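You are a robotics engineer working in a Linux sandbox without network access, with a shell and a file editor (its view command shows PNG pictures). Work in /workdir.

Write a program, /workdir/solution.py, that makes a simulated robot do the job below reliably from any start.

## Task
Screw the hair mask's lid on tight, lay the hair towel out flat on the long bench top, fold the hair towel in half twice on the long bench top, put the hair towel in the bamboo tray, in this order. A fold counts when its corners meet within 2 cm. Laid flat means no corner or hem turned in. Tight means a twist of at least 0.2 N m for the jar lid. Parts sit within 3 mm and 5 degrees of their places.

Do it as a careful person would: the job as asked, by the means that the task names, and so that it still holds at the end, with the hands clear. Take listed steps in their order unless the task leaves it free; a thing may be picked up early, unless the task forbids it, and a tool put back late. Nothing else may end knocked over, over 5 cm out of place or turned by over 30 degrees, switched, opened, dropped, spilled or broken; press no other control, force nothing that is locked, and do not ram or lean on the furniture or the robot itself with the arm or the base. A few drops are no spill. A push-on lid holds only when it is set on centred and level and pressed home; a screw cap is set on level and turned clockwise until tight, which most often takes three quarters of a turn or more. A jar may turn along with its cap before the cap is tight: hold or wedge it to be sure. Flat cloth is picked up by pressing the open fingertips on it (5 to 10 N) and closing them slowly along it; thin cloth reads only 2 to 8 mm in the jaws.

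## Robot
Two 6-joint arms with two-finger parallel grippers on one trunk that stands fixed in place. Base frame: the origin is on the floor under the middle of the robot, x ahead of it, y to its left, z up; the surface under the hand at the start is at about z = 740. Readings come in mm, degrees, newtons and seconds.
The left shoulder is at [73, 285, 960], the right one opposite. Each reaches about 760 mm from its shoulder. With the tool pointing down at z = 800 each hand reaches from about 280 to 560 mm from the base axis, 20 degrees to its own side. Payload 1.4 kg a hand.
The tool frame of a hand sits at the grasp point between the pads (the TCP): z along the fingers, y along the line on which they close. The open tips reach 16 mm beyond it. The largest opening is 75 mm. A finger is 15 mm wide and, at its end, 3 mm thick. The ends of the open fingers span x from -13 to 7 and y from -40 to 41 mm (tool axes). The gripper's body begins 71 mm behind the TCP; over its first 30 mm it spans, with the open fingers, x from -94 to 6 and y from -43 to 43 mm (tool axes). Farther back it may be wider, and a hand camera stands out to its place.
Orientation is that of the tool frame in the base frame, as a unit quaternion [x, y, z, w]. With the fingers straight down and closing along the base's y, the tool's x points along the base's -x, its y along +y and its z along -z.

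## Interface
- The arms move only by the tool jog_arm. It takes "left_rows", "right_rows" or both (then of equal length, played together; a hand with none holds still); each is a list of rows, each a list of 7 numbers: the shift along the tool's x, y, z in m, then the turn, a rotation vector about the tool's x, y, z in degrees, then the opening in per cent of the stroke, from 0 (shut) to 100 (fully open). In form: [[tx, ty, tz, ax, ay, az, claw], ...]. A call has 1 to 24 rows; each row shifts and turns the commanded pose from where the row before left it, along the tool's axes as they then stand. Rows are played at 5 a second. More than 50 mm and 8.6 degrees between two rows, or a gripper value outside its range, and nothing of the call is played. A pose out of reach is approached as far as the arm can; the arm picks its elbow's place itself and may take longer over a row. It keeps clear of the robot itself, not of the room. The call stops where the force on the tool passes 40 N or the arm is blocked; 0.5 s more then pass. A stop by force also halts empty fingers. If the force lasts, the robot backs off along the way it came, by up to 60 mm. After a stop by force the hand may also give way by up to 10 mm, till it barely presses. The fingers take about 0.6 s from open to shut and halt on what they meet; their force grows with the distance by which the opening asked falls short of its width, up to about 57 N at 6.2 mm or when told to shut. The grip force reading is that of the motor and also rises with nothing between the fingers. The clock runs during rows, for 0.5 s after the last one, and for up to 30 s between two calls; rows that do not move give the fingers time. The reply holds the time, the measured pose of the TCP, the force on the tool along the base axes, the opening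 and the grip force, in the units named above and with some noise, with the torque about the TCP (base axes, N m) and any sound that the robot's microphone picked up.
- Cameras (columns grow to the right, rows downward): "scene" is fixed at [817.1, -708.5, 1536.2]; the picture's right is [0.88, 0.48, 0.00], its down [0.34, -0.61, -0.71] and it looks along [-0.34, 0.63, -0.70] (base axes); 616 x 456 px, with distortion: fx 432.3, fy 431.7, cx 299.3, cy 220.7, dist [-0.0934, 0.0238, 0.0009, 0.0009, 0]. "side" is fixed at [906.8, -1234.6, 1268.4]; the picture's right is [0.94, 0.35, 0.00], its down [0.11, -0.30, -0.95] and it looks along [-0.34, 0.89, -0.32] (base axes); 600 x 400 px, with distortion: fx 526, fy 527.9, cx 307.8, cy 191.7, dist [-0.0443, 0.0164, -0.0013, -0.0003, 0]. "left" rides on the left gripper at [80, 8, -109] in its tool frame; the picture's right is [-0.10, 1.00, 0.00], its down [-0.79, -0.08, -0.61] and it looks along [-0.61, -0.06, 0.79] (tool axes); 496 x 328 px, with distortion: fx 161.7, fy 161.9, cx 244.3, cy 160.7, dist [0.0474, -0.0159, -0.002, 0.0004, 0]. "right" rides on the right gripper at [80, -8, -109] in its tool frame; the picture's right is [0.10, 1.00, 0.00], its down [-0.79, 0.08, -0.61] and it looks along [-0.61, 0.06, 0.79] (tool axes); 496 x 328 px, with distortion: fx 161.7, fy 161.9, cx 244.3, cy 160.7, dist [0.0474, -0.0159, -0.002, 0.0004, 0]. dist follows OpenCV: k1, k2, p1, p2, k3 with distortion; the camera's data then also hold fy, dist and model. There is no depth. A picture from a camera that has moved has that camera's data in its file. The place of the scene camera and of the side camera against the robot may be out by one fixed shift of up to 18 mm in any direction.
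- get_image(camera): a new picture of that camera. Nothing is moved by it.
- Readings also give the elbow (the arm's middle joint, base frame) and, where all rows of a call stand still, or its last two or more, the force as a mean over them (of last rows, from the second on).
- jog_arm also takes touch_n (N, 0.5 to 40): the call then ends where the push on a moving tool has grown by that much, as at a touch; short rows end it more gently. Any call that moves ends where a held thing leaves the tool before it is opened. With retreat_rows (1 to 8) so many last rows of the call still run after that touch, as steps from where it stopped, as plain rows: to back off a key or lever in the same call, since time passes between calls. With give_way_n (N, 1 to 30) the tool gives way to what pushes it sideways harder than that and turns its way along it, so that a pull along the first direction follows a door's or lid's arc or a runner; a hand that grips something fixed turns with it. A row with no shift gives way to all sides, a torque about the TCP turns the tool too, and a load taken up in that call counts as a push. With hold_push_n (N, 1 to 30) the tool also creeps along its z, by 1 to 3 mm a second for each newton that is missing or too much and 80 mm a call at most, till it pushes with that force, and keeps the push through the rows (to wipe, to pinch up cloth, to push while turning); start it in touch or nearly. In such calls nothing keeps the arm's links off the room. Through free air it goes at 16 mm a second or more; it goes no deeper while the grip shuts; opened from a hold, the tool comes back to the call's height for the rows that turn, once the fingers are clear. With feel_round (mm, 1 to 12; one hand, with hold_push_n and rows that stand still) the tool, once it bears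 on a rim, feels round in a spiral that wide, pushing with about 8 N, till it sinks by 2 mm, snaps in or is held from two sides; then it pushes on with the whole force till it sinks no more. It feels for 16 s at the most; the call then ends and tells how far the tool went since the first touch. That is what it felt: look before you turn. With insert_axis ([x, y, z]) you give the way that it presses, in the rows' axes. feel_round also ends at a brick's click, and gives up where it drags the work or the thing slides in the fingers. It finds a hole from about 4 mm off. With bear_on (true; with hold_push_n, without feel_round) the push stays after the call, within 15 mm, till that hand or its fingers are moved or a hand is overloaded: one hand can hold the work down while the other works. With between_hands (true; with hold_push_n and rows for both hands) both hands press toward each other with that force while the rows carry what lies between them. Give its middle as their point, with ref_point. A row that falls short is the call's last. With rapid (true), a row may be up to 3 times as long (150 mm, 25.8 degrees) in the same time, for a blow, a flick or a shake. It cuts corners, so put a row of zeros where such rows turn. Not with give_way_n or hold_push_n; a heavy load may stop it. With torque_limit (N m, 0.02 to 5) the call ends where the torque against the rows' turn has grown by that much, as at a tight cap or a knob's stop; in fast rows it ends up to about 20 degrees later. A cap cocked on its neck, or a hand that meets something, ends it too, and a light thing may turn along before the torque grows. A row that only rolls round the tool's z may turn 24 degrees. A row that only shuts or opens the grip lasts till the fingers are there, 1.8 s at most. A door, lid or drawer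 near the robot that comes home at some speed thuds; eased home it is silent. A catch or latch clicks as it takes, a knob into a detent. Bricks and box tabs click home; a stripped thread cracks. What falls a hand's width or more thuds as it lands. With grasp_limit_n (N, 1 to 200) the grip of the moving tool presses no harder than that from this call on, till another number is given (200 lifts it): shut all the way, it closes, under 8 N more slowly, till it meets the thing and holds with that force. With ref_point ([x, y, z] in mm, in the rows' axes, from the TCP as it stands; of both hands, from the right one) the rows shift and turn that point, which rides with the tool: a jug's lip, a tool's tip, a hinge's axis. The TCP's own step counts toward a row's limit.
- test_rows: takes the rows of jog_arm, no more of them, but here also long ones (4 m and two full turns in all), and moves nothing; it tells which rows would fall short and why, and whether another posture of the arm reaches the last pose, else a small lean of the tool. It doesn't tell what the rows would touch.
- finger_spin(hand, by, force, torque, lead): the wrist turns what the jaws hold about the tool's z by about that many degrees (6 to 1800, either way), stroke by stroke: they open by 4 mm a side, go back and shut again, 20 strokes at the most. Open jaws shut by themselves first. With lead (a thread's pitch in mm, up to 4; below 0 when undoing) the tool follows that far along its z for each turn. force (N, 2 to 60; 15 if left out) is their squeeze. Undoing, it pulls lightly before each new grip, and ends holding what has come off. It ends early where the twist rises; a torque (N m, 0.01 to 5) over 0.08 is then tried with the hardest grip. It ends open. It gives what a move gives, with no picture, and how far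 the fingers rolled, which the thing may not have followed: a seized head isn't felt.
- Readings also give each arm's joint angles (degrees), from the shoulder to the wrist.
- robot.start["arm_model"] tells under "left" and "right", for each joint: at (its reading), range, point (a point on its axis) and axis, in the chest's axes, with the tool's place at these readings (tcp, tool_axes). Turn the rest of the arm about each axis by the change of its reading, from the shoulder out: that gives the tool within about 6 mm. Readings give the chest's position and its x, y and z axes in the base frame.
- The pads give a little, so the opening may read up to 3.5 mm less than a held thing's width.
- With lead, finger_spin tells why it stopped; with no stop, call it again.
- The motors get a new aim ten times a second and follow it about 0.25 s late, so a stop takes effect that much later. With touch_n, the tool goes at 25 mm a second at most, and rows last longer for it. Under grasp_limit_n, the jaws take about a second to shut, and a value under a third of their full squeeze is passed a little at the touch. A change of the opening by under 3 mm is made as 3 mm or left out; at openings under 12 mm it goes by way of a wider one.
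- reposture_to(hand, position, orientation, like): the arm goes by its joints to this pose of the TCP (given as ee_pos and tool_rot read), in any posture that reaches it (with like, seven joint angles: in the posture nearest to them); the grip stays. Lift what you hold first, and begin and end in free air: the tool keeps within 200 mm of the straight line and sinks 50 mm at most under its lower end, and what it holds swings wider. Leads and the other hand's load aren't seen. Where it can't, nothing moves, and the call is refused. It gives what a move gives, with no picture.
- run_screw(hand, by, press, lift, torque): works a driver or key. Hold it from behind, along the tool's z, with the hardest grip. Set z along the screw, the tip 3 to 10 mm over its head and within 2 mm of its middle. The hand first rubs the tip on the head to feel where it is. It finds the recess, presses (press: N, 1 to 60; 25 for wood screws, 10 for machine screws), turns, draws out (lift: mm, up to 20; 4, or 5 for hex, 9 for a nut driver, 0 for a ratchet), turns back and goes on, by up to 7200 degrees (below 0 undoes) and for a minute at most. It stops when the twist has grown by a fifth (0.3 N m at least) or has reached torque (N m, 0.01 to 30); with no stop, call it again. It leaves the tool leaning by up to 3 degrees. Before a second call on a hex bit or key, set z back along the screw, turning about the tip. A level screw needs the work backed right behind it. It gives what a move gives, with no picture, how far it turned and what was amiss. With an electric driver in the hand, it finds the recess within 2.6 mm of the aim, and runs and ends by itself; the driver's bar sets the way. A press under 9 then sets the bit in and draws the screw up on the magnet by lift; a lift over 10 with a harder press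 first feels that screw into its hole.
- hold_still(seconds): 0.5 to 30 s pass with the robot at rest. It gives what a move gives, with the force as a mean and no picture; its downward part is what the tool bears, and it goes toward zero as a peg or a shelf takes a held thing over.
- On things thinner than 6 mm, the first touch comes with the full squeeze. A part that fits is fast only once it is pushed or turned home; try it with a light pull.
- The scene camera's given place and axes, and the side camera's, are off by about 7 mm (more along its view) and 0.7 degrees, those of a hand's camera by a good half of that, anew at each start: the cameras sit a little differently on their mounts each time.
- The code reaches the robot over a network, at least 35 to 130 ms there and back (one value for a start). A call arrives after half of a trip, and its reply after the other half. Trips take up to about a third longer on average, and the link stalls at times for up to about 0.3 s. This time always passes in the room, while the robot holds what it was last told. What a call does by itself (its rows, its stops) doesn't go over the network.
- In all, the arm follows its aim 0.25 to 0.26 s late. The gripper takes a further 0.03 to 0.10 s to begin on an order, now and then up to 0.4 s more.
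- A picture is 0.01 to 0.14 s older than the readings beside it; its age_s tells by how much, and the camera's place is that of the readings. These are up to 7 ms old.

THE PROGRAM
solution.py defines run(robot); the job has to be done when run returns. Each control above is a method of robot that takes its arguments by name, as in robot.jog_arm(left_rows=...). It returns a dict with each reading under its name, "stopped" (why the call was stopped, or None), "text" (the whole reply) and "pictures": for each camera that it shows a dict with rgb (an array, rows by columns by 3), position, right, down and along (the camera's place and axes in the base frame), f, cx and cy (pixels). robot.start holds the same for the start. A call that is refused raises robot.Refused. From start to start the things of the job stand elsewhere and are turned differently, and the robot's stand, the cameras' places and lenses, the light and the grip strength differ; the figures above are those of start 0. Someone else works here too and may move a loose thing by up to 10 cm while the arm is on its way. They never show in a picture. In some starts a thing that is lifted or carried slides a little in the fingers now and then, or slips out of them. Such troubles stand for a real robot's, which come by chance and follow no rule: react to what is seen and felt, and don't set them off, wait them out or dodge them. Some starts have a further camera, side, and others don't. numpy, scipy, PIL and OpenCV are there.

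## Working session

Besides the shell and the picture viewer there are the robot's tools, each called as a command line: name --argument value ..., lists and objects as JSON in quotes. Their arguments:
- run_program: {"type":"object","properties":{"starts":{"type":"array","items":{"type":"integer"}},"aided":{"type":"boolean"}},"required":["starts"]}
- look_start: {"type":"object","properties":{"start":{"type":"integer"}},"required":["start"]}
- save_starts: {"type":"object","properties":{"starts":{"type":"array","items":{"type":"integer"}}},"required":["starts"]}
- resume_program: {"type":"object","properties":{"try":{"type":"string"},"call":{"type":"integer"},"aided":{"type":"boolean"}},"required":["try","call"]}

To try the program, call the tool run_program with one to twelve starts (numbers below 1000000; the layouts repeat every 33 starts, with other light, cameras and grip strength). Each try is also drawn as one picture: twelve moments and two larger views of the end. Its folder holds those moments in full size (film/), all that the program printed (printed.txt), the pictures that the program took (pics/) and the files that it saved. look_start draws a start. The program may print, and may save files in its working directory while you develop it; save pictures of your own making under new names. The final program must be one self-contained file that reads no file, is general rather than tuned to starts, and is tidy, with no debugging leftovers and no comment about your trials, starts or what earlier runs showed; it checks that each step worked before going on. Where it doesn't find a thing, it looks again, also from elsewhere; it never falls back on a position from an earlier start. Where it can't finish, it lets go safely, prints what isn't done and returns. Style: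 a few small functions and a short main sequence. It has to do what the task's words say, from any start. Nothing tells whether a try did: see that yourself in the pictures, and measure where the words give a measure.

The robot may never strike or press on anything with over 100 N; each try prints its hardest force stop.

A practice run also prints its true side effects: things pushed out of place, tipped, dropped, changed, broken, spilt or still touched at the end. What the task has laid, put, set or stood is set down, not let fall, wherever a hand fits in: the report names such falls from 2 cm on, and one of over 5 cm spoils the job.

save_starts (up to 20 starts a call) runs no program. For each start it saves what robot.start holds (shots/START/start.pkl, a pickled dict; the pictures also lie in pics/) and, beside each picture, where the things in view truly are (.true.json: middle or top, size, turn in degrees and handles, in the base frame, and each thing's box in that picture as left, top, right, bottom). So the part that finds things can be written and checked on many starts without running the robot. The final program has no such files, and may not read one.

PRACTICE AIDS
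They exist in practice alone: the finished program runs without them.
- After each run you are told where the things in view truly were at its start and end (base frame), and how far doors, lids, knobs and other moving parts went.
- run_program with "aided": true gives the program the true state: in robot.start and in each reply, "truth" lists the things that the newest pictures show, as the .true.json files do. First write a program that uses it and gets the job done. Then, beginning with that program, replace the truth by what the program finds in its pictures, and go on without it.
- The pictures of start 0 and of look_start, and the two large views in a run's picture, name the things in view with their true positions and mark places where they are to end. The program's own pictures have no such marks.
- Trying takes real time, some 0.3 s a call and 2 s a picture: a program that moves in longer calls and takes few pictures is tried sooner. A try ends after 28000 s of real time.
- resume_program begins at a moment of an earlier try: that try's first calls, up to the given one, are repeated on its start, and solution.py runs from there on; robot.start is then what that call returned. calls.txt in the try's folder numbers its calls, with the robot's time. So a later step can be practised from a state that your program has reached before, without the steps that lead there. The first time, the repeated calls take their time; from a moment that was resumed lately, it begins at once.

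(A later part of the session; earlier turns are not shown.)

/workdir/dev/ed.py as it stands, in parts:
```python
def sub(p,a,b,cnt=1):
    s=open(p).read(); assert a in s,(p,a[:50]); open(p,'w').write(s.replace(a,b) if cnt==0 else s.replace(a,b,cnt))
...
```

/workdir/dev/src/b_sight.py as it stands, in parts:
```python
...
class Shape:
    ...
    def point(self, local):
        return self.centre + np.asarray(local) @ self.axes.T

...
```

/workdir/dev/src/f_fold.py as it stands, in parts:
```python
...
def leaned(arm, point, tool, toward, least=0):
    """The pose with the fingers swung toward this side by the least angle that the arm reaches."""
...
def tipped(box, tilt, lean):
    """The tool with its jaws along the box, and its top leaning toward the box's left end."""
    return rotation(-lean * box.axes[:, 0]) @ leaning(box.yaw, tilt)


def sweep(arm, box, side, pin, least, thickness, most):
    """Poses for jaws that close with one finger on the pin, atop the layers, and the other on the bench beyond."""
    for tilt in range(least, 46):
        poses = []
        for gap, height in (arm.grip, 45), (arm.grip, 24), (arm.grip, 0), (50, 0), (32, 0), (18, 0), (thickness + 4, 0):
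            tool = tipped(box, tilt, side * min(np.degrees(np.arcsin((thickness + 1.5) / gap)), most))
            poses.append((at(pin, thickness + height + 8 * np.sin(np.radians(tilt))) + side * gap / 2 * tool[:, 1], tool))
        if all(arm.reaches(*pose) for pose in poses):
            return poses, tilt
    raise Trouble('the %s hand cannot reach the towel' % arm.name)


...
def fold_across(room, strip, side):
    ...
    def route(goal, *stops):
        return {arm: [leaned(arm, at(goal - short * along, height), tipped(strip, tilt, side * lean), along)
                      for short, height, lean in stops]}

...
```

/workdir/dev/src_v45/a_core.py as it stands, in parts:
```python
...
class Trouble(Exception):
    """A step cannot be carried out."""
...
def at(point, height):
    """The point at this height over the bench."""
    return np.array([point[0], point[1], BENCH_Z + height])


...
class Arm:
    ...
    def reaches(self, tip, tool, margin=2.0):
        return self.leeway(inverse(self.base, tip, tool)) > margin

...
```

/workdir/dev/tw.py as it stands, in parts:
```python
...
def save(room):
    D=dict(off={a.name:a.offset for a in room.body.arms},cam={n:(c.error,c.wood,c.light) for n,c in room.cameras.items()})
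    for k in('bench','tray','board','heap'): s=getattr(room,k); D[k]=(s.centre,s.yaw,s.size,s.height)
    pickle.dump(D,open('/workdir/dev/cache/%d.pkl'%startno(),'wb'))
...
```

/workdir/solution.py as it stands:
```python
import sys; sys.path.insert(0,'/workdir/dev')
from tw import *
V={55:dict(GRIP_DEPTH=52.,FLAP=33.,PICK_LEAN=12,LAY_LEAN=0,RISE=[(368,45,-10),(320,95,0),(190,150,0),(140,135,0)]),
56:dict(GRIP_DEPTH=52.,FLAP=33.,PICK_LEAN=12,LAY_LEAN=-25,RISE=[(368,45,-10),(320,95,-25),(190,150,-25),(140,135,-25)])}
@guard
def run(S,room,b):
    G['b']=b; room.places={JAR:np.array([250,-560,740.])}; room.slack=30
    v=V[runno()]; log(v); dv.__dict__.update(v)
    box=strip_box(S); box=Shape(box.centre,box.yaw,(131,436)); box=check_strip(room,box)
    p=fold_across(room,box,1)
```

```bash
cd /workdir; cat dev/src/d_jar.py; cat dev/dv.py dev/jp.py dev/tw.py dev/lg.sh dev/ed.py
```

```text
# ------------------------------------------------------------------- the jar

HOVER = 95.0
GRIP_HEIGHTS = {JAR: 16.0, LID: 2.5}
CARRY = 28.0
SEATED = 50.5
LID_GRIP = 51.0
HOLD_HEIGHT = 170.0
TIGHT = 0.55


def holds(arm, thing):
    return -3 < arm.gap - thing.width < 2


def round_grasp(room, arm, thing):
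    """The tool's axes and the fingertips' height that suit a round thing where it stands."""
    foot, choices = room.places[thing], []
    for turned in range(-100, 101, 10):
        yaw = bearing(foot - arm.base) + turned
        fingers = Shape(foot, yaw).point([[[x, side * y] for x in (-8, 12) for y in (28, 44)] for side in (-1, 1)])
        under = BOARD_HEIGHT * (room.board.outside(fingers).min(1) < 3)
        height = max(under.max() + 2, room.support(foot, thing.width / 2) * (thing is JAR) + GRIP_HEIGHTS[thing])
        try:
            tool = arm.pose(at(foot, height), yaw=yaw, lift=70)[1]
        except Trouble:
            continue
        cost = (abs(turned) / 30 + tilt_of(tool) + max(0, 20 - room.clearance(fingers, thing).min())
                + (thing is LID) * (2 * np.ptp(under) + under.max()))
        choices.append((cost, tool, height))
    for _, tool, height in sorted(choices, key=lambda choice: choice[0]):
        if foot[0] > 340 or all(room.body.allows(arm, at(foot - [6, 0, 0], up), tool) for up in (height, 50, HOVER)):
            return tool, height
    raise Trouble('the %s is out of reach' % thing.name)


def sight(room, picture, thing):
    """Where the picture shows the thing, near its last place, or None."""
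    rough = thing.search([picture], room.places[thing], 140, room.is_open)
    return None if rough is None else thing.measure(picture, at(rough, room.support(rough, thing.width / 2)))


def pick_up(room, arm, thing):
    """Hover till the thing shows right under the hand, grip it and lift it a little.

    Returns the height of the fingertips over the thing's foot.
    """
    body = room.body
    for _ in range(10):
        tool, height = round_grasp(room, arm, thing)
        arm.grip = 75
        body.move({arm: arm.pose(at(room.places[thing], HOVER), tilt_of(tool), yaw=yaw_of(tool))})
        seen = sight(room, room.look(arm.name), thing)
        log('seen',thing.name,seen,ERR(thing,seen),'height %.0f'%height,'tilt %.0f'%tilt_of(tool))
        if seen is None:
            room.take_stock(room.tour(VIEWS))
            continue
        moved, room.places[thing] = norm(flat(seen - room.places[thing])), seen
        if moved > 4:
            continue
        if body.move({arm: [(at(seen, height + 70), tool), (at(seen, height), tool)]}, speed=120):
            body.settle([arm])
            body.set_grip({arm: 0}, 5)
            REL('gripped',arm,thing)
            body.move({arm: (at(seen, height + CARRY), tool)}, speed=100)
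            if holds(arm, thing):
                return height - (seen[2] - BENCH_Z)
            body.move({arm: (at(seen, height), tool)})
        body.set_grip({arm: 75}, 3)
        body.move({arm: (at(seen, height + 70), tool)})
    raise Trouble('the %s could not be picked up' % thing.name)


def upright(arm, point, height, roll=0):
    return at(point, height), arm.posed(at(point, height), 0, 0, roll)


def carried(arm, point, height):
    """The pose over the point that faces outward and keeps what is held as level as it is."""
    return arm.pose(at(point, height), tilt_of(arm.goal()[1]))


def let_go(body, arm, point, height):
    """Lower what is held till it rests, and open the fingers."""
    body.move({arm: (at(point, height - 1), None)}, speed=60)
    body.press([arm], 2)
    body.set_grip({arm: 75}, 4)


def set_down(room, arm, thing, spot, height):
    start, end = (flat(point - arm.base) for point in (arm.tip, spot))
    between = arm.base + unit(start + end) * (norm(start) + norm(end)) / 2
    room.body.move({arm: [carried(arm, point, height + CARRY) for point in (between, spot)]},
                   speed=150, smooth=True)
    let_go(room.body, arm, spot, height)
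    room.places[thing] = spot
    REL('set',arm,thing)
    room.body.move({arm: upright(arm, spot, HOVER)})


def lay_lid_on(room, arm, height):
    """Steer the held lid by the hand's camera, lay it on the jar and let go. Returns the hand's place."""
    body, aim = room.body, room.places[JAR]
    body.move({arm: (arm.goal()[0] + (HOVER - CARRY) * UP, None)})
    for _ in range(8):
        beyond = 45 * unit(flat(aim - arm.base))
        body.move({arm: carried(arm, aim + beyond, HOVER + height)}, speed=150)
        body.settle([arm], 1.0)
        picture = room.look(arm.name)
        jar, lid = sight(room, picture, JAR), LID.measure(picture, arm.tip - height * UP)
        log('lay: jar',jar,ERR(JAR,jar),'lid',None if lid is None else lid-arm.tip,ERR(LID,lid))
        if jar is None:
            raise Trouble('the jar is not where it was set down')
        room.places[JAR] = jar
        miss = flat(jar + beyond - (arm.tip if lid is None else lid))
        aim = aim + miss
        if norm(miss) < 2.5:
            break
    body.move({arm: [carried(arm, aim, HOVER + height), carried(arm, aim, JAR.height + 8 + height)]}, speed=100)
    body.settle([arm], 1.0)
    LJ('over',arm)
    let_go(body, arm, aim, SEATED + height)
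    LJ('laid',arm)
    return aim


def align(body, arm, place):
    """Close the jaws on jar and lid together from several sides, till the lid drops onto the neck."""
    for roll in 0, 90, 45, 0:
        body.move({arm: upright(arm, place, 32, roll)}, speed=80)
        body.settle([arm])
        body.set_grip({arm: 50}, 6)
        body.set_grip({arm: 75}, 3)
        LJ('clamp',arm)


def grip_lid(body, arm, place, height, roll):
    """Go round the lid with open jaws and grip it anew. True if the lid is between them."""
    body.set_grip({arm: 75}, 3)
    body.move({arm: upright(arm, place, height, roll)}, speed=80)
    body.settle([arm])
    body.set_grip({arm: 0}, 4)
    LJ('regrip',arm,(body.left.gap,body.left.tip))
    return holds(arm, LID)


def thread_on(body, arm, place):
    """Turn the lid back till it lies level on the neck, then onto the thread. True if it is held."""
    if not grip_lid(body, arm, place, LID_GRIP + 1, 0):
        return False
    LJ('grip',arm)
    body.press([arm], 12)
    body.move({arm: upright(arm, place, LID_GRIP + 1, 95)}, push=5)
    for height, roll in (LID_GRIP, 95), (LID_GRIP - 1, 10):
        body.press([arm], 12)
        body.move({arm: upright(arm, place, LID_GRIP, -100)}, push=12)
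        body.press([arm], 0)
        LJ('turned',arm)
        if not grip_lid(body, arm, place, height, roll):
            return False
    return True


def meeting_place(room, holder, turner):
    """Where one hand can hold the jar from the side while the other turns the lid from above."""
    def leeway(point):
        poses = {holder: (point, holder.posed(point, 90)), turner: upright(turner, point, HOLD_HEIGHT + 38)}
        return min(-25 - room.bench.outside(point),
                   *(arm.leeway(inverse(arm.base, *pose)) for arm, pose in poses.items()))

    wish = at([370, -150], HOLD_HEIGHT)
    points = grid(wish, 100, 10, HOLD_HEIGHT).reshape(-1, 3)
    return max(points, key=lambda point: min(leeway(point), 5) - norm(point - wish) / 40)


def twist_home(body, turner, holder):
    """Turn the lid in strokes till the twist shows that it is tight. True if it got so."""
    place, apart = turner.goal()[0], turner.tip - holder.tip - 1.5 * UP
    for _ in range(8):
        height = place[2] - BENCH_Z
        free = body.move({turner: upright(turner, place, height, -90)}, spin=20, torque_limit=0.3)
        LJ('stroke %s'%free,turner,body.left.torque*10)
        roll, tight = turner.q[5], False
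        while not (free or tight) and roll > -108:
            roll -= 3
            body.move({turner: upright(turner, place, height, roll)}, spin=10)
            LJ('more %.0f'%roll,turner,body.left.torque*10)
            tight = abs(turner.torque[2]) > TIGHT
        body.move({turner: upright(turner, place, height, turner.q[5] + 2 * tight)})
        if tight:
            return True
        body.set_grip({turner: 75}, 3)
        body.settle([holder])
        place = holder.tip + apart
        if not any(grip_lid(body, turner, place, place[2] - BENCH_Z - lower, 10) for lower in (0, 5, 10)):
            raise Trouble('the lid cannot be gripped again')
    return False


def tighten(room, turner, spot):
    """Lift the jar by its lid, hold it with the other hand and turn the lid tight.

    Returns False if the lid came up alone; it is still in the hand then.
    """
    body, holder = room.body, room.body.other(turner)
    point = meeting_place(room, holder, turner)
    level = holder.pose(point, 90)[1]
    before = holder.pose(point - 80 * level[:, 2], 90)
    waiting = holder.pose(at([point[0] - 10, point[1] + 270 * holder.sign], 200), 60)
    body.move({holder: holder.pose(at([390, 300 * holder.sign], 220), 45)})
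    body.move({turner: [upright(turner, spot, 80, 10), upright(turner, point, HOLD_HEIGHT + 36, 10)],
               holder: [waiting, before]}, speed=150)
    body.settle([turner])
    LJ('up',turner)
    if not holds(turner, LID):
        raise Trouble('the lid slipped out of the hand')
    body.move({holder: (point + 8 * level[:, 2], level)}, speed=100)
    body.settle([holder])
    body.set_grip({holder: 0}, 5)
    held = holder.gap > 45
    log('holder',holder.gap,holder.tip-holder.goal()[0])
    tight = held and twist_home(body, turner, holder)
    body.set_grip({holder: 75}, 3)
    body.move({holder: [before, waiting]})
    body.move({holder: parked(holder), turner: upright(turner, spot, HOVER)})
    if held and not tight:
        set_down(room, turner, JAR, spot, LID_GRIP - 2)
        raise Trouble('the lid does not get tight')
    return tight


def close_jar(room):
    """Stand the jar on a free spot, screw the lid on tight and put the jar out of the way."""
    body, arm = room.body, room.body.right
    body.move({body.left: parked(body.left), arm: arm.pose(at([400, -300], 170))})
    spot = room.free_spot(arm, [380, -130], JAR, 100, 300)
    set_down(room, arm, JAR, spot, pick_up(room, arm, JAR))
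    height = pick_up(room, arm, LID)
    if room.board.outside(room.places[LID]) < LID.width / 2 + 5:
        set_down(room, arm, LID, room.free_spot(arm, room.places[LID], LID, 95), height + 2)
        height = pick_up(room, arm, LID)
    for _ in range(3):
        place = lay_lid_on(room, arm, height)
        align(body, arm, place)
        if not thread_on(body, arm, place):
            body.set_grip({arm: 75}, 3)
            body.move({arm: upright(arm, place, HOVER + 30)})
            raise Trouble('the lid fell off the jar')
        if tighten(room, arm, at(place, 0)):
            del room.places[LID]
            set_down(room, arm, JAR, room.free_spot(arm, [180, -600], JAR, 55), LID_GRIP - 2)
            return
        height = GRIP_HEIGHTS[LID]
    raise Trouble('the lid does not take to the thread')
"""development harness: loads src pieces, logs to a file, keeps truth"""
import glob,os,sys,time,pickle
for _f in sorted(glob.glob('/workdir/dev/src/*.py')):
    exec(compile(open(_f).read(),_f,'exec'))
np.set_printoptions(precision=1,suppress=True,linewidth=220)
def startno(): return int(os.getcwd().split('start')[-1].split('_')[0])
_log=[None]
def log(*a):
    if _log[0] is None: _log[0]=open('log.txt','a')
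    print(*a,file=_log[0],flush=True)
class Spy:
    def __init__(s,robot):
        s.r=robot; s.start=robot.start; s.Refused=robot.Refused; s.truth={}; s.n=0; s.last=0; s.t=0; s.note(robot.start); s.t0=time.time()
    def note(s,r):
        if 'time_s' not in r and 'pictures' not in r: return r
        for t in r.get('truth') or []:
            s.truth[t['name']]=t
            if t['name'] in('bamboo tray','jar board'):
                was=s.__dict__.setdefault('was',{}).setdefault(t['name'],t['centre'])
                if norm(np.array(was)-t['centre'])>2.5: log('   MOVED',s.n,t['name'],np.array(t['centre'])-was); s.was[t['name']]=t['centre']
        s.t=r.get('time_s',s.t)
        if r.get('stopped'): log('   STOP',s.n,r['stopped'][:80])
        for line in (r.get('text') or '').split('\n'):
            m=re.search(r'(\w+) hand out of reach[^(]*\((.*?);',line)
            if m and (m.group(1),m.group(2)[6:])!=getattr(s,'last',0): log('   SHORT',s.n,*m.groups())
            if m: s.last=(m.group(1),m.group(2)[6:])
        for k in r:
            if 'sound' in k or 'short' in k or 'heard' in k: log('   NOTE',s.n,k,r[k])
        return r
    def __getattr__(s,k):
        def f(**a):
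            s.n+=1; return s.note(getattr(s.r,k)(**a))
        return f
    def T(s,n): return np.array(s.truth[n]['centre'])
    def C(s): return np.array(s.truth['hair towel']['own_corners'])
    def tw(s,tag=''):
        t=s.truth['hair towel']; log('%s [%d t%.0f r%.0f]'%(tag,s.n,s.t,time.time()-s.t0),'towel',' '.join('(%d,%d,%d)'%(c[0],c[1],c[2]-740) for c in t['own_corners']),t['lies_open'],'top',t['top_z']-740)
from dv import *
import dv
N={JAR:'hair mask jar',LID:'jar lid'}
G={}
def ERR(t,s): return None if s is None or s is False else (s-G['S'].T(N[t]))[:2]
def REL(tag,a,t):
    S=G['S']; T=S.truth[N[t]]; log(tag,t.name,'gap',a.gap,'obj-tip',S.T(N[t])-a.tip,'tilt',T['tilt'],'tip',a.tip-[0,0,740],'miss',a.tip-a.goal()[0])
dv.ERR=ERR; dv.REL=REL
def LJ(tag,a,more=''):
    S=G['S']; j,l=S.truth['hair mask jar'],S.truth['jar lid']
    log(tag,'[%d]'%S.n,'lid-jar',S.T('jar lid')-S.T('hair mask jar'),'tilts',l['tilt'],j['tilt'],'yaws',l['yaw'],j['yaw'],'jar-tip',(j['centre']-a.tip)[:2],'tip',a.tip-[0,0,740],'roll %.1f'%a.q[5],'Tz %.2f'%a.torque[2],'gap',a.gap,more)
dv.LJ=LJ
def NEAR(p):
    C=G['S'].C(); i=norm((C-p)[:,:2]).argmin(); return 'corner %d off %s z %.0f'%(i,(C[i]-p)[:2],C[i,2]-740)
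def TW(tag): G['S'].tw(tag)
dv.NEAR=NEAR; dv.TW=TW
dv.G=G
def LOC(box,tag):
    S=G['S']; L=np.c_[(S.C()-box.centre)@box.axes,S.C()[:,2]-740]
    log('   ',tag,'[%d]'%S.n,' '.join('(%d,%d,%d)'%tuple(c.round()) for c in L),'top',S.truth['hair towel']['top_z']-740,'tips',*[np.r_[(a.tip-box.centre)@box.axes,a.tip[2]-740,a.gap].round() for a in G['b'].arms if a.tip[2]<940 or a.grip==0])
def PAIRS(box):
    C=G['S'].C()[:,:2]; D=norm(C[:,None]-C[None]); log('    PAIRS 01 %.0f 23 %.0f | 03 %.0f 12 %.0f | all %.0f'%(D[0,1],D[2,3],D[0,3],D[1,2],D.max()),'open',G['S'].truth['hair towel']['lies_open'])
def PIC(a): G['S'].get_image(camera=a.name)
def TRAYERR(t):
    T=G['S'].truth.get('bamboo tray')
    return None if t is None or T is None else np.r_[(t.centre-T['centre'])[:2],wrap(t.yaw-T['yaw'],90)]
dv.LOC,dv.PAIRS,dv.PIC,dv.TRAYERR=LOC,PAIRS,PIC,TRAYERR
from jp import *
import copy
def P(*x): return np.array(x,float)
def boot(robot,fresh=False):
    """Room, from a cached survey where there is one"""
    S=Spy(robot); G['S']=S
    f='/workdir/dev/cache/%d.pkl'%startno()
    if not S.start.get('pictures') or 'left' not in S.start['pictures'] or 'right' not in S.start['pictures'] or 'left_ee_pos' not in S.start:
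        r=S.hold_still(seconds=0.5); S.start=dict(r,pictures={c:S.get_image(camera=c)['pictures'][c] for c in ('scene','left','right')})
    room=Room(S)
    if os.path.exists(f) and not fresh:
        D=pickle.load(open(f,'rb'))
        for a in room.body.arms: a.offset=D['off'][a.name]
        room.body.update(room.body.reply)
        for a in room.body.arms: a.rest()
        for n,c in room.cameras.items(): c.error,c.wood,c.light=D['cam'][n]
        for k in('bench','tray','board','heap'): setattr(room,k,Shape(*D[k]))
    else:
        room.survey(); save(room)
    return S,room,room.body
def save(room):
    D=dict(off={a.name:a.offset for a in room.body.arms},cam={n:(c.error,c.wood,c.light) for n,c in room.cameras.items()})
    for k in('bench','tray','board','heap'): s=getattr(room,k); D[k]=(s.centre,s.yaw,s.size,s.height)
    pickle.dump(D,open('/workdir/dev/cache/%d.pkl'%startno(),'wb'))
def pic(S,*cams): return [S.get_image(camera=c)['pictures'][c] for c in cams]
def ends(S):
    """corners as far-left, far-right, near-left, near-right of a roughly flat towel"""
    C=S.C(); pairs=sorted([(0,3),(1,2)],key=lambda p:-C[list(p),0].sum())
    return [k for p in pairs for k in sorted(p,key=lambda k:-C[k,1])]
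def tpinch(b,T,opening=37,push=7,rows=8,h=50):
    """T: arm->(point,tool)"""
    for a in T: a.grip=opening
    b.move({a:(at(p,h),R) for a,(p,R) in T.items()})
    b.move({a:(p+UP*(8*np.sin(np.radians(tilt_of(R)))+5),R) for a,(p,R) in T.items()},speed=100)
    b.settle(list(T))
    b.set_grip({a:opening for a in T},2,push); b.set_grip({a:0 for a in T},rows,push)
def guard(job):
    def run(robot):
        try: job(*boot(robot))
        except Exception:
            import traceback; log('ERROR',*[l.strip()[-90:] for l in traceback.format_exc().split('\n') if 'File' in l or ': ' in l][-4:])
    return run
def runno(): return int(os.getcwd().split('/')[-1].split('_')[0])
def cbox(S,yaw):
    C=S.C(); return boxed(C,yaw)
def pairs(S,box,tag):
    """long-fold corner offsets in the box's frame: top minus bottom"""
    C=S.C(); out=[]
    for i,j in ((0,1),(2,3)):
        lo,hi=sorted((i,j),key=lambda k:C[k,2]); out.append('%s z%.0f'%(((C[hi]-C[lo])@box.axes).round(),C[hi,2]-740))
    t=S.truth['hair towel']; log(tag,'[%d]'%S.n,*out,'open',t['lies_open'],'top',t['top_z']-740)
def side_places(room,box,v):
    """pinch places on the short hems, v from the middle, by each hand's own picture"""
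    b=room.body; out={}
    b.move({a:view(a,box.point([0,200*a.sign]),200) for a in b.arms})
    for a in b.arms:
        pt=Patch(room,[room.look(a.name)],box.point([0,200*a.sign]),200,4)
        L=(pt.points-box.centre)@box.axes; end=L[:,1]*a.sign; m=end>np.percentile(end,99)-60
        lo,hi=L[m,0].min(),L[m,0].max(); mid=(lo+hi)/2; u=end[abs(L[:,0]-mid-v)<10].max()
        C=(G['S'].C()-box.centre)@box.axes; C=C[C[:,1]*a.sign>0]
        log('side',a.name,'%.0f %.0f u %.0f'%(lo,hi,u),'true',np.sort(C[:,0]).round(),C[:,1].round())
        out[a]=box.point([mid+v,(u-27)*a.sign])
    return out
def tsheet(S,yaw=15):
    """true frame of a flat towel"""
    C=S.C(); u=(C[0]+C[1]-C[2]-C[3]); u=u*np.sign(u[1]); return Shape(C.mean(0),bearing(u)-90,(WIDTH,LENGTH))
def way(b,box,half,yaw,*stops):
    return {a:[a.pose(at(box.point([x,half*a.sign]),h),0,yaw=yaw) for x,h in stops] for a in b.arms}
def loc(S,box,tag):
    L=np.c_[(S.C()-box.centre)@box.axes,S.C()[:,2]-740]; log(tag,'[%d]'%S.n,' '.join('(%d,%d,%d)'%tuple(c.round()) for c in L),'top',S.truth['hair towel']['top_z']-740,'tips',*[np.r_[(a.tip-box.centre)@box.axes,a.tip[2]-740,a.gap].round() for a in G['b'].arms])
def rolled(a,p,yaw,pitch=0): return a.pose(p,pitch,np.clip(wrap(yaw-bearing(p-a.base)),-100,100))
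def way(b,box,half,yaw,*stops):
    return {a:[rolled(a,at(box.point([x,half*a.sign]),h),yaw) for x,h in stops] for a in b.arms}
def end_corners(room,a,box):
    """the two corners at this hand's end, by its own picture, in the box's frame"""
    p=room.look(a.name); pt=Patch(room,[p],box.point([0,200*a.sign]),200,4)
    L=(pt.points-box.centre)@box.axes*[1,a.sign]; end=np.percentile(L[:,1],99.5); m=L[:,1]>end-40
    lo,hi=np.percentile(L[m,0],[0.3,99.7]); mid=(lo+hi)/2
    side=[L[(abs(L[:,0]-mid-k*50)<15),1].max() for k in(-1,1)]
    C=(G['S'].C()-box.centre)@box.axes; C=C[C[:,1]*a.sign>0]
    log('  end',a.name,'%.0f %.0f mid %.1f u'%(lo,hi,mid),np.round(side),'true',np.sort(C[:,0]).round(),C[:,1].round())
    return mid,np.mean(side)
def rolled(a,p,yaw,pitch=0):
    """jaws across the yaw as nearly as the roll allows"""
    for tilt in sorted(range(-20,90),key=lambda t:abs(t-pitch)):
        roll=0
        for _ in range(4): roll=np.clip(roll+wrap(yaw-yaw_of(a.posed(p,tilt,0,roll))),-111,111)
        tool=a.posed(p,tilt,0,roll)
        if a.reaches(p,tool): return p,tool
    raise Trouble('no reach %s'%p)
def way(b,box,half,*stops):
    return {a:[rolled(a,at(box.point([x,half*a.sign]),h),box.yaw-90*a.sign) for x,h in stops] for a in b.arms}
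def swung(b,box,half,tools,*stops):
    out={}
    for a in b.arms:
        out[a]=[]
        for x,h,lean in stops:
            p=at(box.point([x,half*a.sign]),h)
            for extra in range(0,60,2):
                tool=rotation(-(lean+extra)*box.axes[:,1])@tools[a]
                if a.reaches(p,tool): break
            else: raise Trouble('no reach %s %s'%(a.name,(x,h,lean)))
            out[a].append((p,tool))
    return out
def swing1(a,box,tool,axis,*stops):
    """stops: x,y,h,lean about the box's axis"""
    out=[]
    for x,y,h,lean in stops:
        p=at(box.point([x,y]),h)
        for extra in range(0,60,2):
            t=rotation(lean*box.axes[:,axis]); t=rotation(-extra*(t@tool)[:,1])@t@tool
            if a.reaches(p,t): break
        else: raise Trouble('no reach %s %s'%(a.name,(x,y,h,lean)))
        if extra: log('  extra',extra,x,y,h)
        out.append((p,t))
    return {a:out}
def strip_box(S):
    C=S.C(); u=(C[0]+C[1]-C[2]-C[3]); u=u*np.sign(u[1]); yaw=bearing(u)-90
    return Shape(C.mean(0)-62*heading(yaw),yaw,(124,LENGTH))
def seen(room,a,box,tag=''):
    pt=Patch(room,[room.look(a.name)],box.centre,260,6); L=(pt.points-box.centre)@box.axes
    m=abs(L[:,0])<30; c=abs(L[:,1])<60
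    log('  seen',tag,'u',L[m,1].min().round(),L[m,1].max().round(),'v',L[c,0].min().round(),L[c,0].max().round()); return (L[c,0].min()+L[c,0].max())/2,(L[m,1].min()+L[m,1].max())/2
def leaned(arm, point, tool, toward, least=0):
    for lean in range(least, 75, 2):
        turned = rotation(lean * np.cross(toward, UP)) @ tool
        if arm.reaches(point, turned): return point, turned
    raise Trouble('no reach %s'%point)
def low_look(S,room,box,tag):
    """left hand looks at the open end from low down"""
    b=room.body; a=b.left; a.grip=75
    b.move({b.right:parked(b.right),a:a.pose(at(box.point([30,150]),90),20,yaw=box.yaw-90)})
    b.move({a:a.pose(at(box.point([30,140]),25),42,yaw=box.yaw-90)}); pic(S,'left'); LOC(box,tag)
    b.move({a:a.pose(at(box.point([30,150]),90),20,yaw=box.yaw-90)})
#!/bin/bash
# lg.sh RUN [grep pattern]
for d in /workdir/runs/$(printf %03d $1)_*; do echo "== ${d##*_}"; grep -E "${2:-.}" $d/log.txt | cut -c1-${3:-200}; done
def sub(p,a,b,cnt=1):
    s=open(p).read(); assert a in s,(p,a[:50]); open(p,'w').write(s.replace(a,b) if cnt==0 else s.replace(a,b,cnt))
def between(p,a,z,b):
    s=open(p).read(); i=s.index(a); j=s.index(z,i) if z else len(s); open(p,'w').write(s[:i]+b+s[j:])
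A,B,C,D,E,F,G=['/workdir/dev/src/'+n for n in('a_core.py','b_sight.py','c_room.py','d_jar.py','e_towel.py','f_fold.py','g_main.py')]
```

```bash
cd /workdir; ls runs | tail -12; for r in 52 53 54; do bash dev/lg.sh $r 'GRIP|touch|down|straddled|plan|high|up|over|open|risen|CHECK|second|PAIRS' 190; done
```

```text
045_start9
046_start13
047_start13
048_start13
049_start13
050_start13
051_start13
052_start13
053_start13
054_start13
055_start13
056_start13
== start13
{'GRIP_DEPTH': 52.0, 'FLAP': 33.0, 'PICK_LEAN': 20, 'LAY_LEAN': 20}
    PAIRS 01 9 23 6 | 03 433 12 432 | all 436 open 0.51
    touch [13] (66,223,3) (72,218,6) (59,-214,13) (64,-211,5) top 24.0 tips [ 14. 206.   3.  60.]
    down [14] (66,223,3) (72,218,8) (59,-214,13) (64,-211,5) top 24.0 tips [ 13. 207.  -0.  60.]
    straddled [19] (62,209,4) (67,212,18) (61,-208,14) (66,-206,6) top 38.0 tips [ 12. 188.   2.   9.]
    PAIRS 01 7 23 6 | 03 433 12 435 | all 436 open 0.52
    touch [36] (65,221,3) (72,220,7) (58,-215,14) (63,-212,6) top 19.0 tips [  19. -205.    7.   60.]
    down [37] (65,221,3) (72,220,7) (58,-215,14) (63,-212,6) top 19.0 tips [  18. -206.    6.   60.]
    straddled [42] (67,205,3) (75,201,6) (53,-207,27) (46,-214,12) top 33.0 tips [  22. -189.    7.    6.]
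  plan right tilt 18 drag 40 inside 49
    up [44] (69,225,3) (75,220,5) (53,54,152) (44,36,140) top 157.0 tips [ 19.  54. 128.   4.]
    up [46] (69,225,3) (75,220,5) (63,128,112) (54,110,101) top 122.0 tips [ 30. 129.  89.   4.]
    over [51] (70,235,3) (76,230,5) (67,197,48) (52,185,43) top 71.0 tips [ 34. 196.  25.   4.]
    open [53] (70,232,3) (76,228,4) (74,223,32) (72,214,30) top 42.0 tips [ 36. 198.  21.  50.]
    risen [54] (70,233,3) (76,228,5) (75,232,17) (74,215,26) top 42.0 tips [ 34. 217.  79.  50.]
CHECK after the second fold [150.  231.8] dent 13 at [ 1.4 12.7] -2.4
    after the second fold [56] (56,115,3) (62,109,5) (61,114,17) (60,97,26) top 42.0 tips [-25.  -8. 193.  50.]
    PAIRS 01 8 23 17 | 03 19 12 4 | all 19 open 0.27
== start13
{'GRIP_DEPTH': 52.0, 'FLAP': 33.0, 'PICK_LEAN': 20, 'LAY_LEAN': 20}
    PAIRS 01 9 23 6 | 03 433 12 432 | all 436 open 0.51
    touch [12] (66,222,3) (72,218,6) (59,-214,13) (64,-211,5) top 24.0 tips [ 15. 204.   3.  60.]
    down [13] (66,222,3) (72,218,7) (59,-214,13) (64,-211,5) top 24.0 tips [ 15. 205.  -0.  60.]
    straddled [19] (63,207,6) (68,207,20) (60,-209,14) (66,-207,6) top 37.0 tips [ 14. 184.   2.   9.]
    PAIRS 01 8 23 6 | 03 432 12 434 | all 435 open 0.51
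    touch [36] (66,219,3) (74,218,8) (59,-215,14) (63,-213,6) top 19.0 tips [  20. -205.    6.   60.]
    down [37] (66,219,3) (74,218,8) (59,-215,14) (63,-213,6) top 19.0 tips [  20. -205.    5.   60.]
    straddled [43] (68,205,3) (76,202,7) (56,-197,14) (50,-206,3) top 40.0 tips [  25. -184.    8.    5.]
  plan right tilt 15 drag 80 inside 47
    up [45] (70,226,3) (78,222,7) (49,49,138) (41,38,135) top 165.0 tips [ 17.  57. 131.   5.]
    up [47] (70,226,3) (78,222,7) (63,121,98) (55,112,95) top 123.0 tips [ 30. 130.  90.   5.]
    over [52] (75,235,3) (82,232,7) (69,187,33) (60,180,35) top 56.0 tips [ 36. 195.  25.   5.]
    open [54] (74,234,3) (81,231,7) (72,223,45) (63,211,41) top 45.0 tips [ 35. 195.  22.  50.]
    risen [55] (74,234,3) (82,232,7) (76,239,20) (69,220,25) top 38.0 tips [ 32. 216.  69.  50.]
CHECK after the second fold [147.6 234. ] dent 11 at [ 2.6 13.7] -1.4
    after the second fold [57] (59,114,3) (67,113,7) (60,119,20) (53,100,25) top 38.0 tips [-29.  -5. 196.  50.]
    PAIRS 01 8 23 20 | 03 15 12 9 | all 20 open 0.27
== start13
{'GRIP_DEPTH': 52.0, 'FLAP': 33.0, 'PICK_LEAN': 30, 'LAY_LEAN': 50, 'RISE': [(368, 45, -20), (320, 110, 10), (270, 190, 60), (235, 245, 75), (190, 200, 70), (140, 140, 60)]}
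    PAIRS 01 9 23 6 | 03 433 12 432 | all 436 open 0.51
    touch [14] (66,222,3) (73,218,6) (59,-214,14) (64,-211,5) top 23.0 tips [  24. -203.    9.   60.]
    down [15] (66,222,3) (73,218,6) (59,-214,14) (64,-211,5) top 23.0 tips [  23. -202.    8.   60.]
    straddled [20] (69,209,3) (75,203,6) (60,-210,35) (63,-207,15) top 35.0 tips [  26. -193.    8.    5.]
  plan right tilt 33 drag 40 inside 51
    high 53 [22] (68,232,3) (74,227,6) (59,-6,234) (66,-27,242) top 249.0 tips [ 29. -38. 235.   4.]
    up [24] (68,232,3) (74,227,6) (57,81,144) (60,66,138) top 150.0 tips [ 25.  52. 138.   4.]
    up [26] (68,232,3) (74,227,6) (64,154,103) (69,139,88) top 106.0 tips [ 30. 130.  92.   4.]
    over [31] (67,245,3) (72,240,6) (72,225,40) (73,203,39) top 57.0 tips [ 37. 204.  25.   4.]
    open [33] (70,250,3) (75,245,7) (76,238,27) (85,210,22) top 40.0 tips [ 38. 204.  32.  50.]
    risen [34] (68,251,3) (73,244,6) (73,242,14) (84,210,22) top 40.0 tips [ 32. 225.  70.  50.]
CHECK after the second fold [154.9 236.8] dent 18 at [3.1 9.3] -0.7
    after the second fold [36] (50,125,3) (56,119,6) (56,117,14) (67,84,22) top 40.0 tips [-27.  -8. 193.  50.]
    PAIRS 01 9 23 34 | 03 44 12 2 | all 44 open 0.28
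```

```bash
cd /workdir/dev; cat > /tmp/e.py <<'EOF'
from ed import *
sub(F,'''def sweep(arm''','''def tipped_pose(arm, point, box, least, lean):
    """The tipped hand at this point, with the least tilt or as much more as the reach needs."""
    for tilt in range(least, 61):
        if arm.reaches(point, tipped(box, tilt, lean)):
            return point, tipped(box, tilt, lean)
    raise Trouble('the %s hand cannot reach %s' % (arm.name, point.round()))


def sweep(arm''')
sub(F,'''[leaned(arm, at(goal - short * along, height), tipped(strip, tilt, side * lean), along)
                      for short, height, lean in stops]''','''[tipped_pose(arm, at(goal - short * along, height), strip, tilt, side * lean)
                      for short, height, lean in stops]''')
EOF
python /tmp/e.py 2>&1 || (cp /tmp/e.py ./_e.py; python _e.py; rm _e.py); grep -n "tipped_pose" src/f_fold.py
cd /workdir; sed -i 's/V={55:/V={57:/; s/^56:/58:/' solution.py; cat solution.py; cat dev/t_reach.py
```

```text
Traceback (most recent call last):
  File "/tmp/e.py", line 1, in <module>
    from ed import *
ModuleNotFoundError: No module named 'ed'
165:def tipped_pose(arm, point, box, least, lean):
245:        return {arm: [tipped_pose(arm, at(goal - short * along, height), strip, tilt, side * lean)
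import sys; sys.path.insert(0,'/workdir/dev')
from tw import *
V={57:dict(GRIP_DEPTH=52.,FLAP=33.,PICK_LEAN=12,LAY_LEAN=0,RISE=[(368,45,-10),(320,95,0),(190,150,0),(140,135,0)]),
58:dict(GRIP_DEPTH=52.,FLAP=33.,PICK_LEAN=12,LAY_LEAN=-25,RISE=[(368,45,-10),(320,95,-25),(190,150,-25),(140,135,-25)])}
@guard
def run(S,room,b):
    G['b']=b; room.places={JAR:np.array([250,-560,740.])}; room.slack=30
    v=V[runno()]; log(v); dv.__dict__.update(v)
    box=strip_box(S); box=Shape(box.centre,box.yaw,(131,436)); box=check_strip(room,box)
    p=fold_across(room,box,1)
"""reach of the folds and the carry on every layout, on the kinematic stand-in with ideal sight"""
from t_site import *; from fake import Fake; import dv,pickle,traceback
for n in 'log LOC PAIRS PIC TW TRAYERR'.split(): setattr(dv,n,lambda *a:None)
dv.G={}
sites=pickle.load(open('/workdir/dev/cache/sites.pkl','rb'))
st=pickle.load(open('/workdir/shots/13/start.pkl','rb'))
dv.towel_end=lambda room,arm,box,side:(-box.size[0]/2-2,box.size[0]/2,side*box.size[1]/2)
dv.outline=lambda room,p,e:(e,0)
dv.hem_ends=lambda room,hem,side:{a:hem.centre+hem.axes*[side,1]@[-9,191*a.sign] for a in room.body.arms}
want=list(map(int,sys.argv[2:])); dx=float(sys.argv[1])
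for k,r in rooms():
    if want and k not in want: continue
    F=Fake(st); F.hold=4; r.body=b=Body(F); r.look=lambda n:None; r.follow_tray=lambda p:None; r.slack=9; r.robot=F
    c,y=sites[k]; box=Shape(c+dx*heading(y),y,(WIDTH,LENGTH)); out=[]; rec=[]
    play=b.play
    def spy(paths,**o):
        for a,p in paths.items(): rec.extend((a,q) for q,g in p)
        return play(paths,**o)
    b.play=spy
    dv.log=lambda *a: out.append('draw %d'%a[1]) if a[0]=='draw nearer' else out.append('%s t%d D%d'%(a[1][0],a[3],a[5])) if a[0].startswith('  plan') else None
    try:
        b.move({a:view(a,box.point([0,170*a.sign]),170) for a in b.arms}); rec.clear()
        s=fold_lengthwise(r,box); out.append('yaw %d'%(s.yaw-box.yaw)); out.append('strip %s tray %.0f board %.0f'%(((s.centre-box.centre)@box.axes).round(),s.outside(r.tray.outline(20)[0]).min(),s.outside(r.board.outline(20)[0]).min()))
        p=fold_across(r,s,1); n=len(rec)
        tw=dv.tray_way
        def t2(*a):
            P,pl=tw(*a); 'turned' in out[-1] or out.append('turned %.0f shift %.0f r0 %.0f x0 %.0f lean %.0f roll %.0f'%(wrap(pl.yaw+90-r.tray.yaw,180),(pl.centre-r.tray.centre)@pl.axes[:,1],norm(flat(P[0][0]-b.left.base)),P[0][0][0],np.degrees(np.arcsin(P[-2][1][:,2]@pl.axes[:,1])),inverse(b.left.base,*P[0])[5])); return P,pl
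        dv.tray_way=t2
        try: put_in_tray(r,p,1)
        finally: dv.tray_way=tw
        out.append('leeway %.1f t %.0f'%(min(a.leeway(q) for a,q in rec),F.t))
    except Trouble as e: out.append('TROUBLE %s in %s'%(e,[f.name for f in traceback.extract_tb(e.__traceback__)][1:3]))
    print(k,*out,flush=True)
```

resume_program --try "runs/051_start13" --call 133 --aided true

```text
start 13: the program ran to its end; ended at 231 s after 37 calls; force stops 0; side effects: none; picture: runs/057_start13/film.png
truly, at the start (base frame, mm): hair mask jar middle [363.0, -487.0, 768.0], turned 156.0 degrees; jar lid middle [368.0, -353.0, 753.0], turned -7.0 degrees; hair towel middle [632.0, -355.0, 760.0], its own corners [[559.0, -262.0, 743.0], [686.0, -261.0, 743.0], [757.0, -326.0, 752.0], [597.0, -461.0, 750.0]], 28% lying open; long bench top top [635.0, 135.0, 740.0], turned -90.0 degrees; towel basket top [472.0, 290.0, 745.0], turned -104.0 degrees; jar board middle [343.0, -277.0, 744.0], turned -111.0 degrees; bamboo tray middle [472.0, 290.0, 755.0], turned -104.0 degrees
truly, at the end (base frame, mm): hair mask jar middle [363.0, -487.0, 768.0], turned 156.0 degrees; jar lid middle [368.0, -354.0, 753.0], turned -7.0 degrees; hair towel middle [474.0, -46.0, 752.0], its own corners [[508.0, 66.0, 743.0], [516.0, 62.0, 745.0], [514.0, 77.0, 749.0], [523.0, 54.0, 764.0]], 27% lying open; long bench top top [635.0, 135.0, 740.0], turned -90.0 degrees; towel basket top [472.0, 290.0, 745.0], turned -104.0 degrees; bamboo tray middle [472.0, 290.0, 755.0], turned -104.0 degrees; jar board middle [343.0, -277.0, 744.0], turned -111.0 degrees
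```

resume_program --try "runs/051_start13" --call 133 --aided true

```text
start 13: the program ran to its end; ended at 234 s after 37 calls; force stops 0; side effects: none; picture: runs/058_start13/film.png
truly, at the start (base frame, mm): hair mask jar middle [363.0, -487.0, 768.0], turned 156.0 degrees; jar lid middle [368.0, -353.0, 753.0], turned -7.0 degrees; hair towel middle [632.0, -355.0, 760.0], its own corners [[559.0, -262.0, 743.0], [686.0, -261.0, 743.0], [757.0, -326.0, 752.0], [597.0, -461.0, 750.0]], 28% lying open; long bench top top [635.0, 135.0, 740.0], turned -90.0 degrees; towel basket top [472.0, 290.0, 745.0], turned -104.0 degrees; jar board middle [343.0, -277.0, 744.0], turned -111.0 degrees; bamboo tray middle [472.0, 290.0, 755.0], turned -104.0 degrees
truly, at the end (base frame, mm): hair mask jar middle [363.0, -487.0, 768.0], turned 156.0 degrees; jar lid middle [368.0, -354.0, 753.0], turned -7.0 degrees; hair towel middle [474.0, -31.0, 752.0], its own corners [[505.0, 83.0, 743.0], [513.0, 79.0, 745.0], [508.0, 92.0, 754.0], [521.0, 67.0, 766.0]], 27% lying open; long bench top top [635.0, 135.0, 740.0], turned -90.0 degrees; towel basket top [472.0, 290.0, 745.0], turned -104.0 degrees; bamboo tray middle [472.0, 290.0, 755.0], turned -104.0 degrees; jar board middle [343.0, -277.0, 744.0], turned -111.0 degrees
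```

```bash
cd /workdir; for r in 57 58; do bash dev/lg.sh $r 'GRIP|touch|straddled|plan|high|up|over|open|risen|CHECK|second|PAIRS|ERROR' 190; done
```

```text
== start13
{'GRIP_DEPTH': 52.0, 'FLAP': 33.0, 'PICK_LEAN': 12, 'LAY_LEAN': 0, 'RISE': [(368, 45, -10), (320, 95, 0), (190, 150, 0), (140, 135, 0)]}
    PAIRS 01 9 23 6 | 03 433 12 432 | all 436 open 0.51
    touch [16] (66,223,3) (73,218,6) (58,-214,14) (64,-211,6) top 23.0 tips [  16. -202.    5.   60.]
    straddled [22] (68,212,3) (75,206,6) (54,-201,12) (59,-201,6) top 42.0 tips [  19. -184.    6.    5.]
  plan right tilt 4 drag 40 inside 51
    high -1 [23] (68,234,3) (74,228,6) (56,-136,92) (60,-134,87) top 121.0 tips [  20. -124.   86.    4.]
    up [25] (68,234,3) (74,228,6) (57,44,138) (61,46,133) top 167.0 tips [ 20.  57. 130.   4.]
    up [27] (68,234,3) (74,228,6) (65,122,99) (68,124,94) top 126.0 tips [ 27. 135.  90.   4.]
    over [32] (71,242,3) (77,237,6) (67,190,41) (72,189,37) top 65.0 tips [ 33. 205.  28.   4.]
    open [34] (71,242,3) (77,237,6) (79,230,47) (80,216,41) top 54.0 tips [ 33. 205.  28.  50.]
    risen [35] (71,242,3) (78,236,5) (79,251,9) (83,227,24) top 35.0 tips [ 25. 222.  65.  50.]
CHECK after the second fold [149.3 237.6] dent 13 at [ 5.4 19.6] -2.8
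    after the second fold [37] (61,116,3) (68,111,5) (69,126,9) (73,101,24) top 35.0 tips [-12.  -6. 195.  50.]
    PAIRS 01 9 23 25 | 03 19 12 15 | all 25 open 0.27
== start13
{'GRIP_DEPTH': 52.0, 'FLAP': 33.0, 'PICK_LEAN': 12, 'LAY_LEAN': -25, 'RISE': [(368, 45, -10), (320, 95, -25), (190, 150, -25), (140, 135, -25)]}
    PAIRS 01 9 23 6 | 03 433 12 432 | all 436 open 0.51
    touch [16] (66,223,3) (73,218,6) (58,-214,14) (64,-211,6) top 23.0 tips [  17. -203.    5.   60.]
    straddled [22] (68,213,3) (74,207,6) (55,-202,13) (58,-203,8) top 39.0 tips [  19. -184.    6.    6.]
  plan right tilt 2 drag 0 inside 50
    high -23 [23] (68,213,3) (74,207,6) (54,-144,86) (57,-140,82) top 119.0 tips [  14. -131.   84.    4.]
    up [25] (68,213,3) (74,207,6) (57,36,125) (60,38,121) top 161.0 tips [ 17.  51. 125.   4.]
    up [27] (68,213,3) (74,207,6) (71,98,91) (74,101,86) top 126.0 tips [ 31. 114.  90.   4.]
    over [32] (71,227,3) (77,222,6) (69,163,28) (72,165,24) top 66.0 tips [ 32. 183.  25.   4.]
    open [34] (70,219,3) (77,214,6) (71,207,47) (73,155,31) top 51.0 tips [ 33. 188.  29.  50.]
    risen [35] (72,219,3) (78,214,5) (76,227,14) (84,200,26) top 37.0 tips [ 28. 202.  66.  50.]
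CHECK after the second fold [151.5 237.7] dent 16 at [ 7.6 17. ] -1.4
    after the second fold [37] (59,114,3) (66,108,5) (64,122,14) (71,95,26) top 37.0 tips [-25.  -8. 193.  50.]
    PAIRS 01 9 23 28 | 03 23 12 14 | all 28 open 0.27
```

```bash
cd /workdir; ls runs/057_start13 runs/057_start13/pics runs/057_start13/film | head -60; python - <<'EOF'
from PIL import Image
import glob
out=[]
for r in ('052','053','057','058'):
    f=sorted(glob.glob('runs/%s_start13/pics/*.png'%r))
    im=Image.open(f[-1]); out.append(im.crop((150,40,400,240)).resize((750,600),Image.LANCZOS))
W=Image.new('RGB',(1500,1200))
for i,im in enumerate(out): W.paste(im,(750*(i%2),600*(i//2)))
W.save('/tmp/v.png')
EOF
```

```text
runs/057_start13:
calls.txt
film
film.png
log.txt
pics
printed.txt
solution.py

runs/057_start13/film:
00_190s.png
01_190s.png
02_191s.png
03_191s.png
04_203s.png
05_203s.png
06_214s.png
07_214s.png
08_225s.png
09_225s.png
10_231s.png
11_231s.png

runs/057_start13/pics:
162_right.json
162_right.png
164_scene.json
164_scene.png
165_left.json
165_left.png
166_right.json
166_right.png
168_left.json
168_left.png
169_right.json
169_right.png
172_right.json
172_right.png
189_right.json
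189_right.png
191_right.json
191_right.png
198_right.json
198_right.png
202_right.json
202_right.png
```

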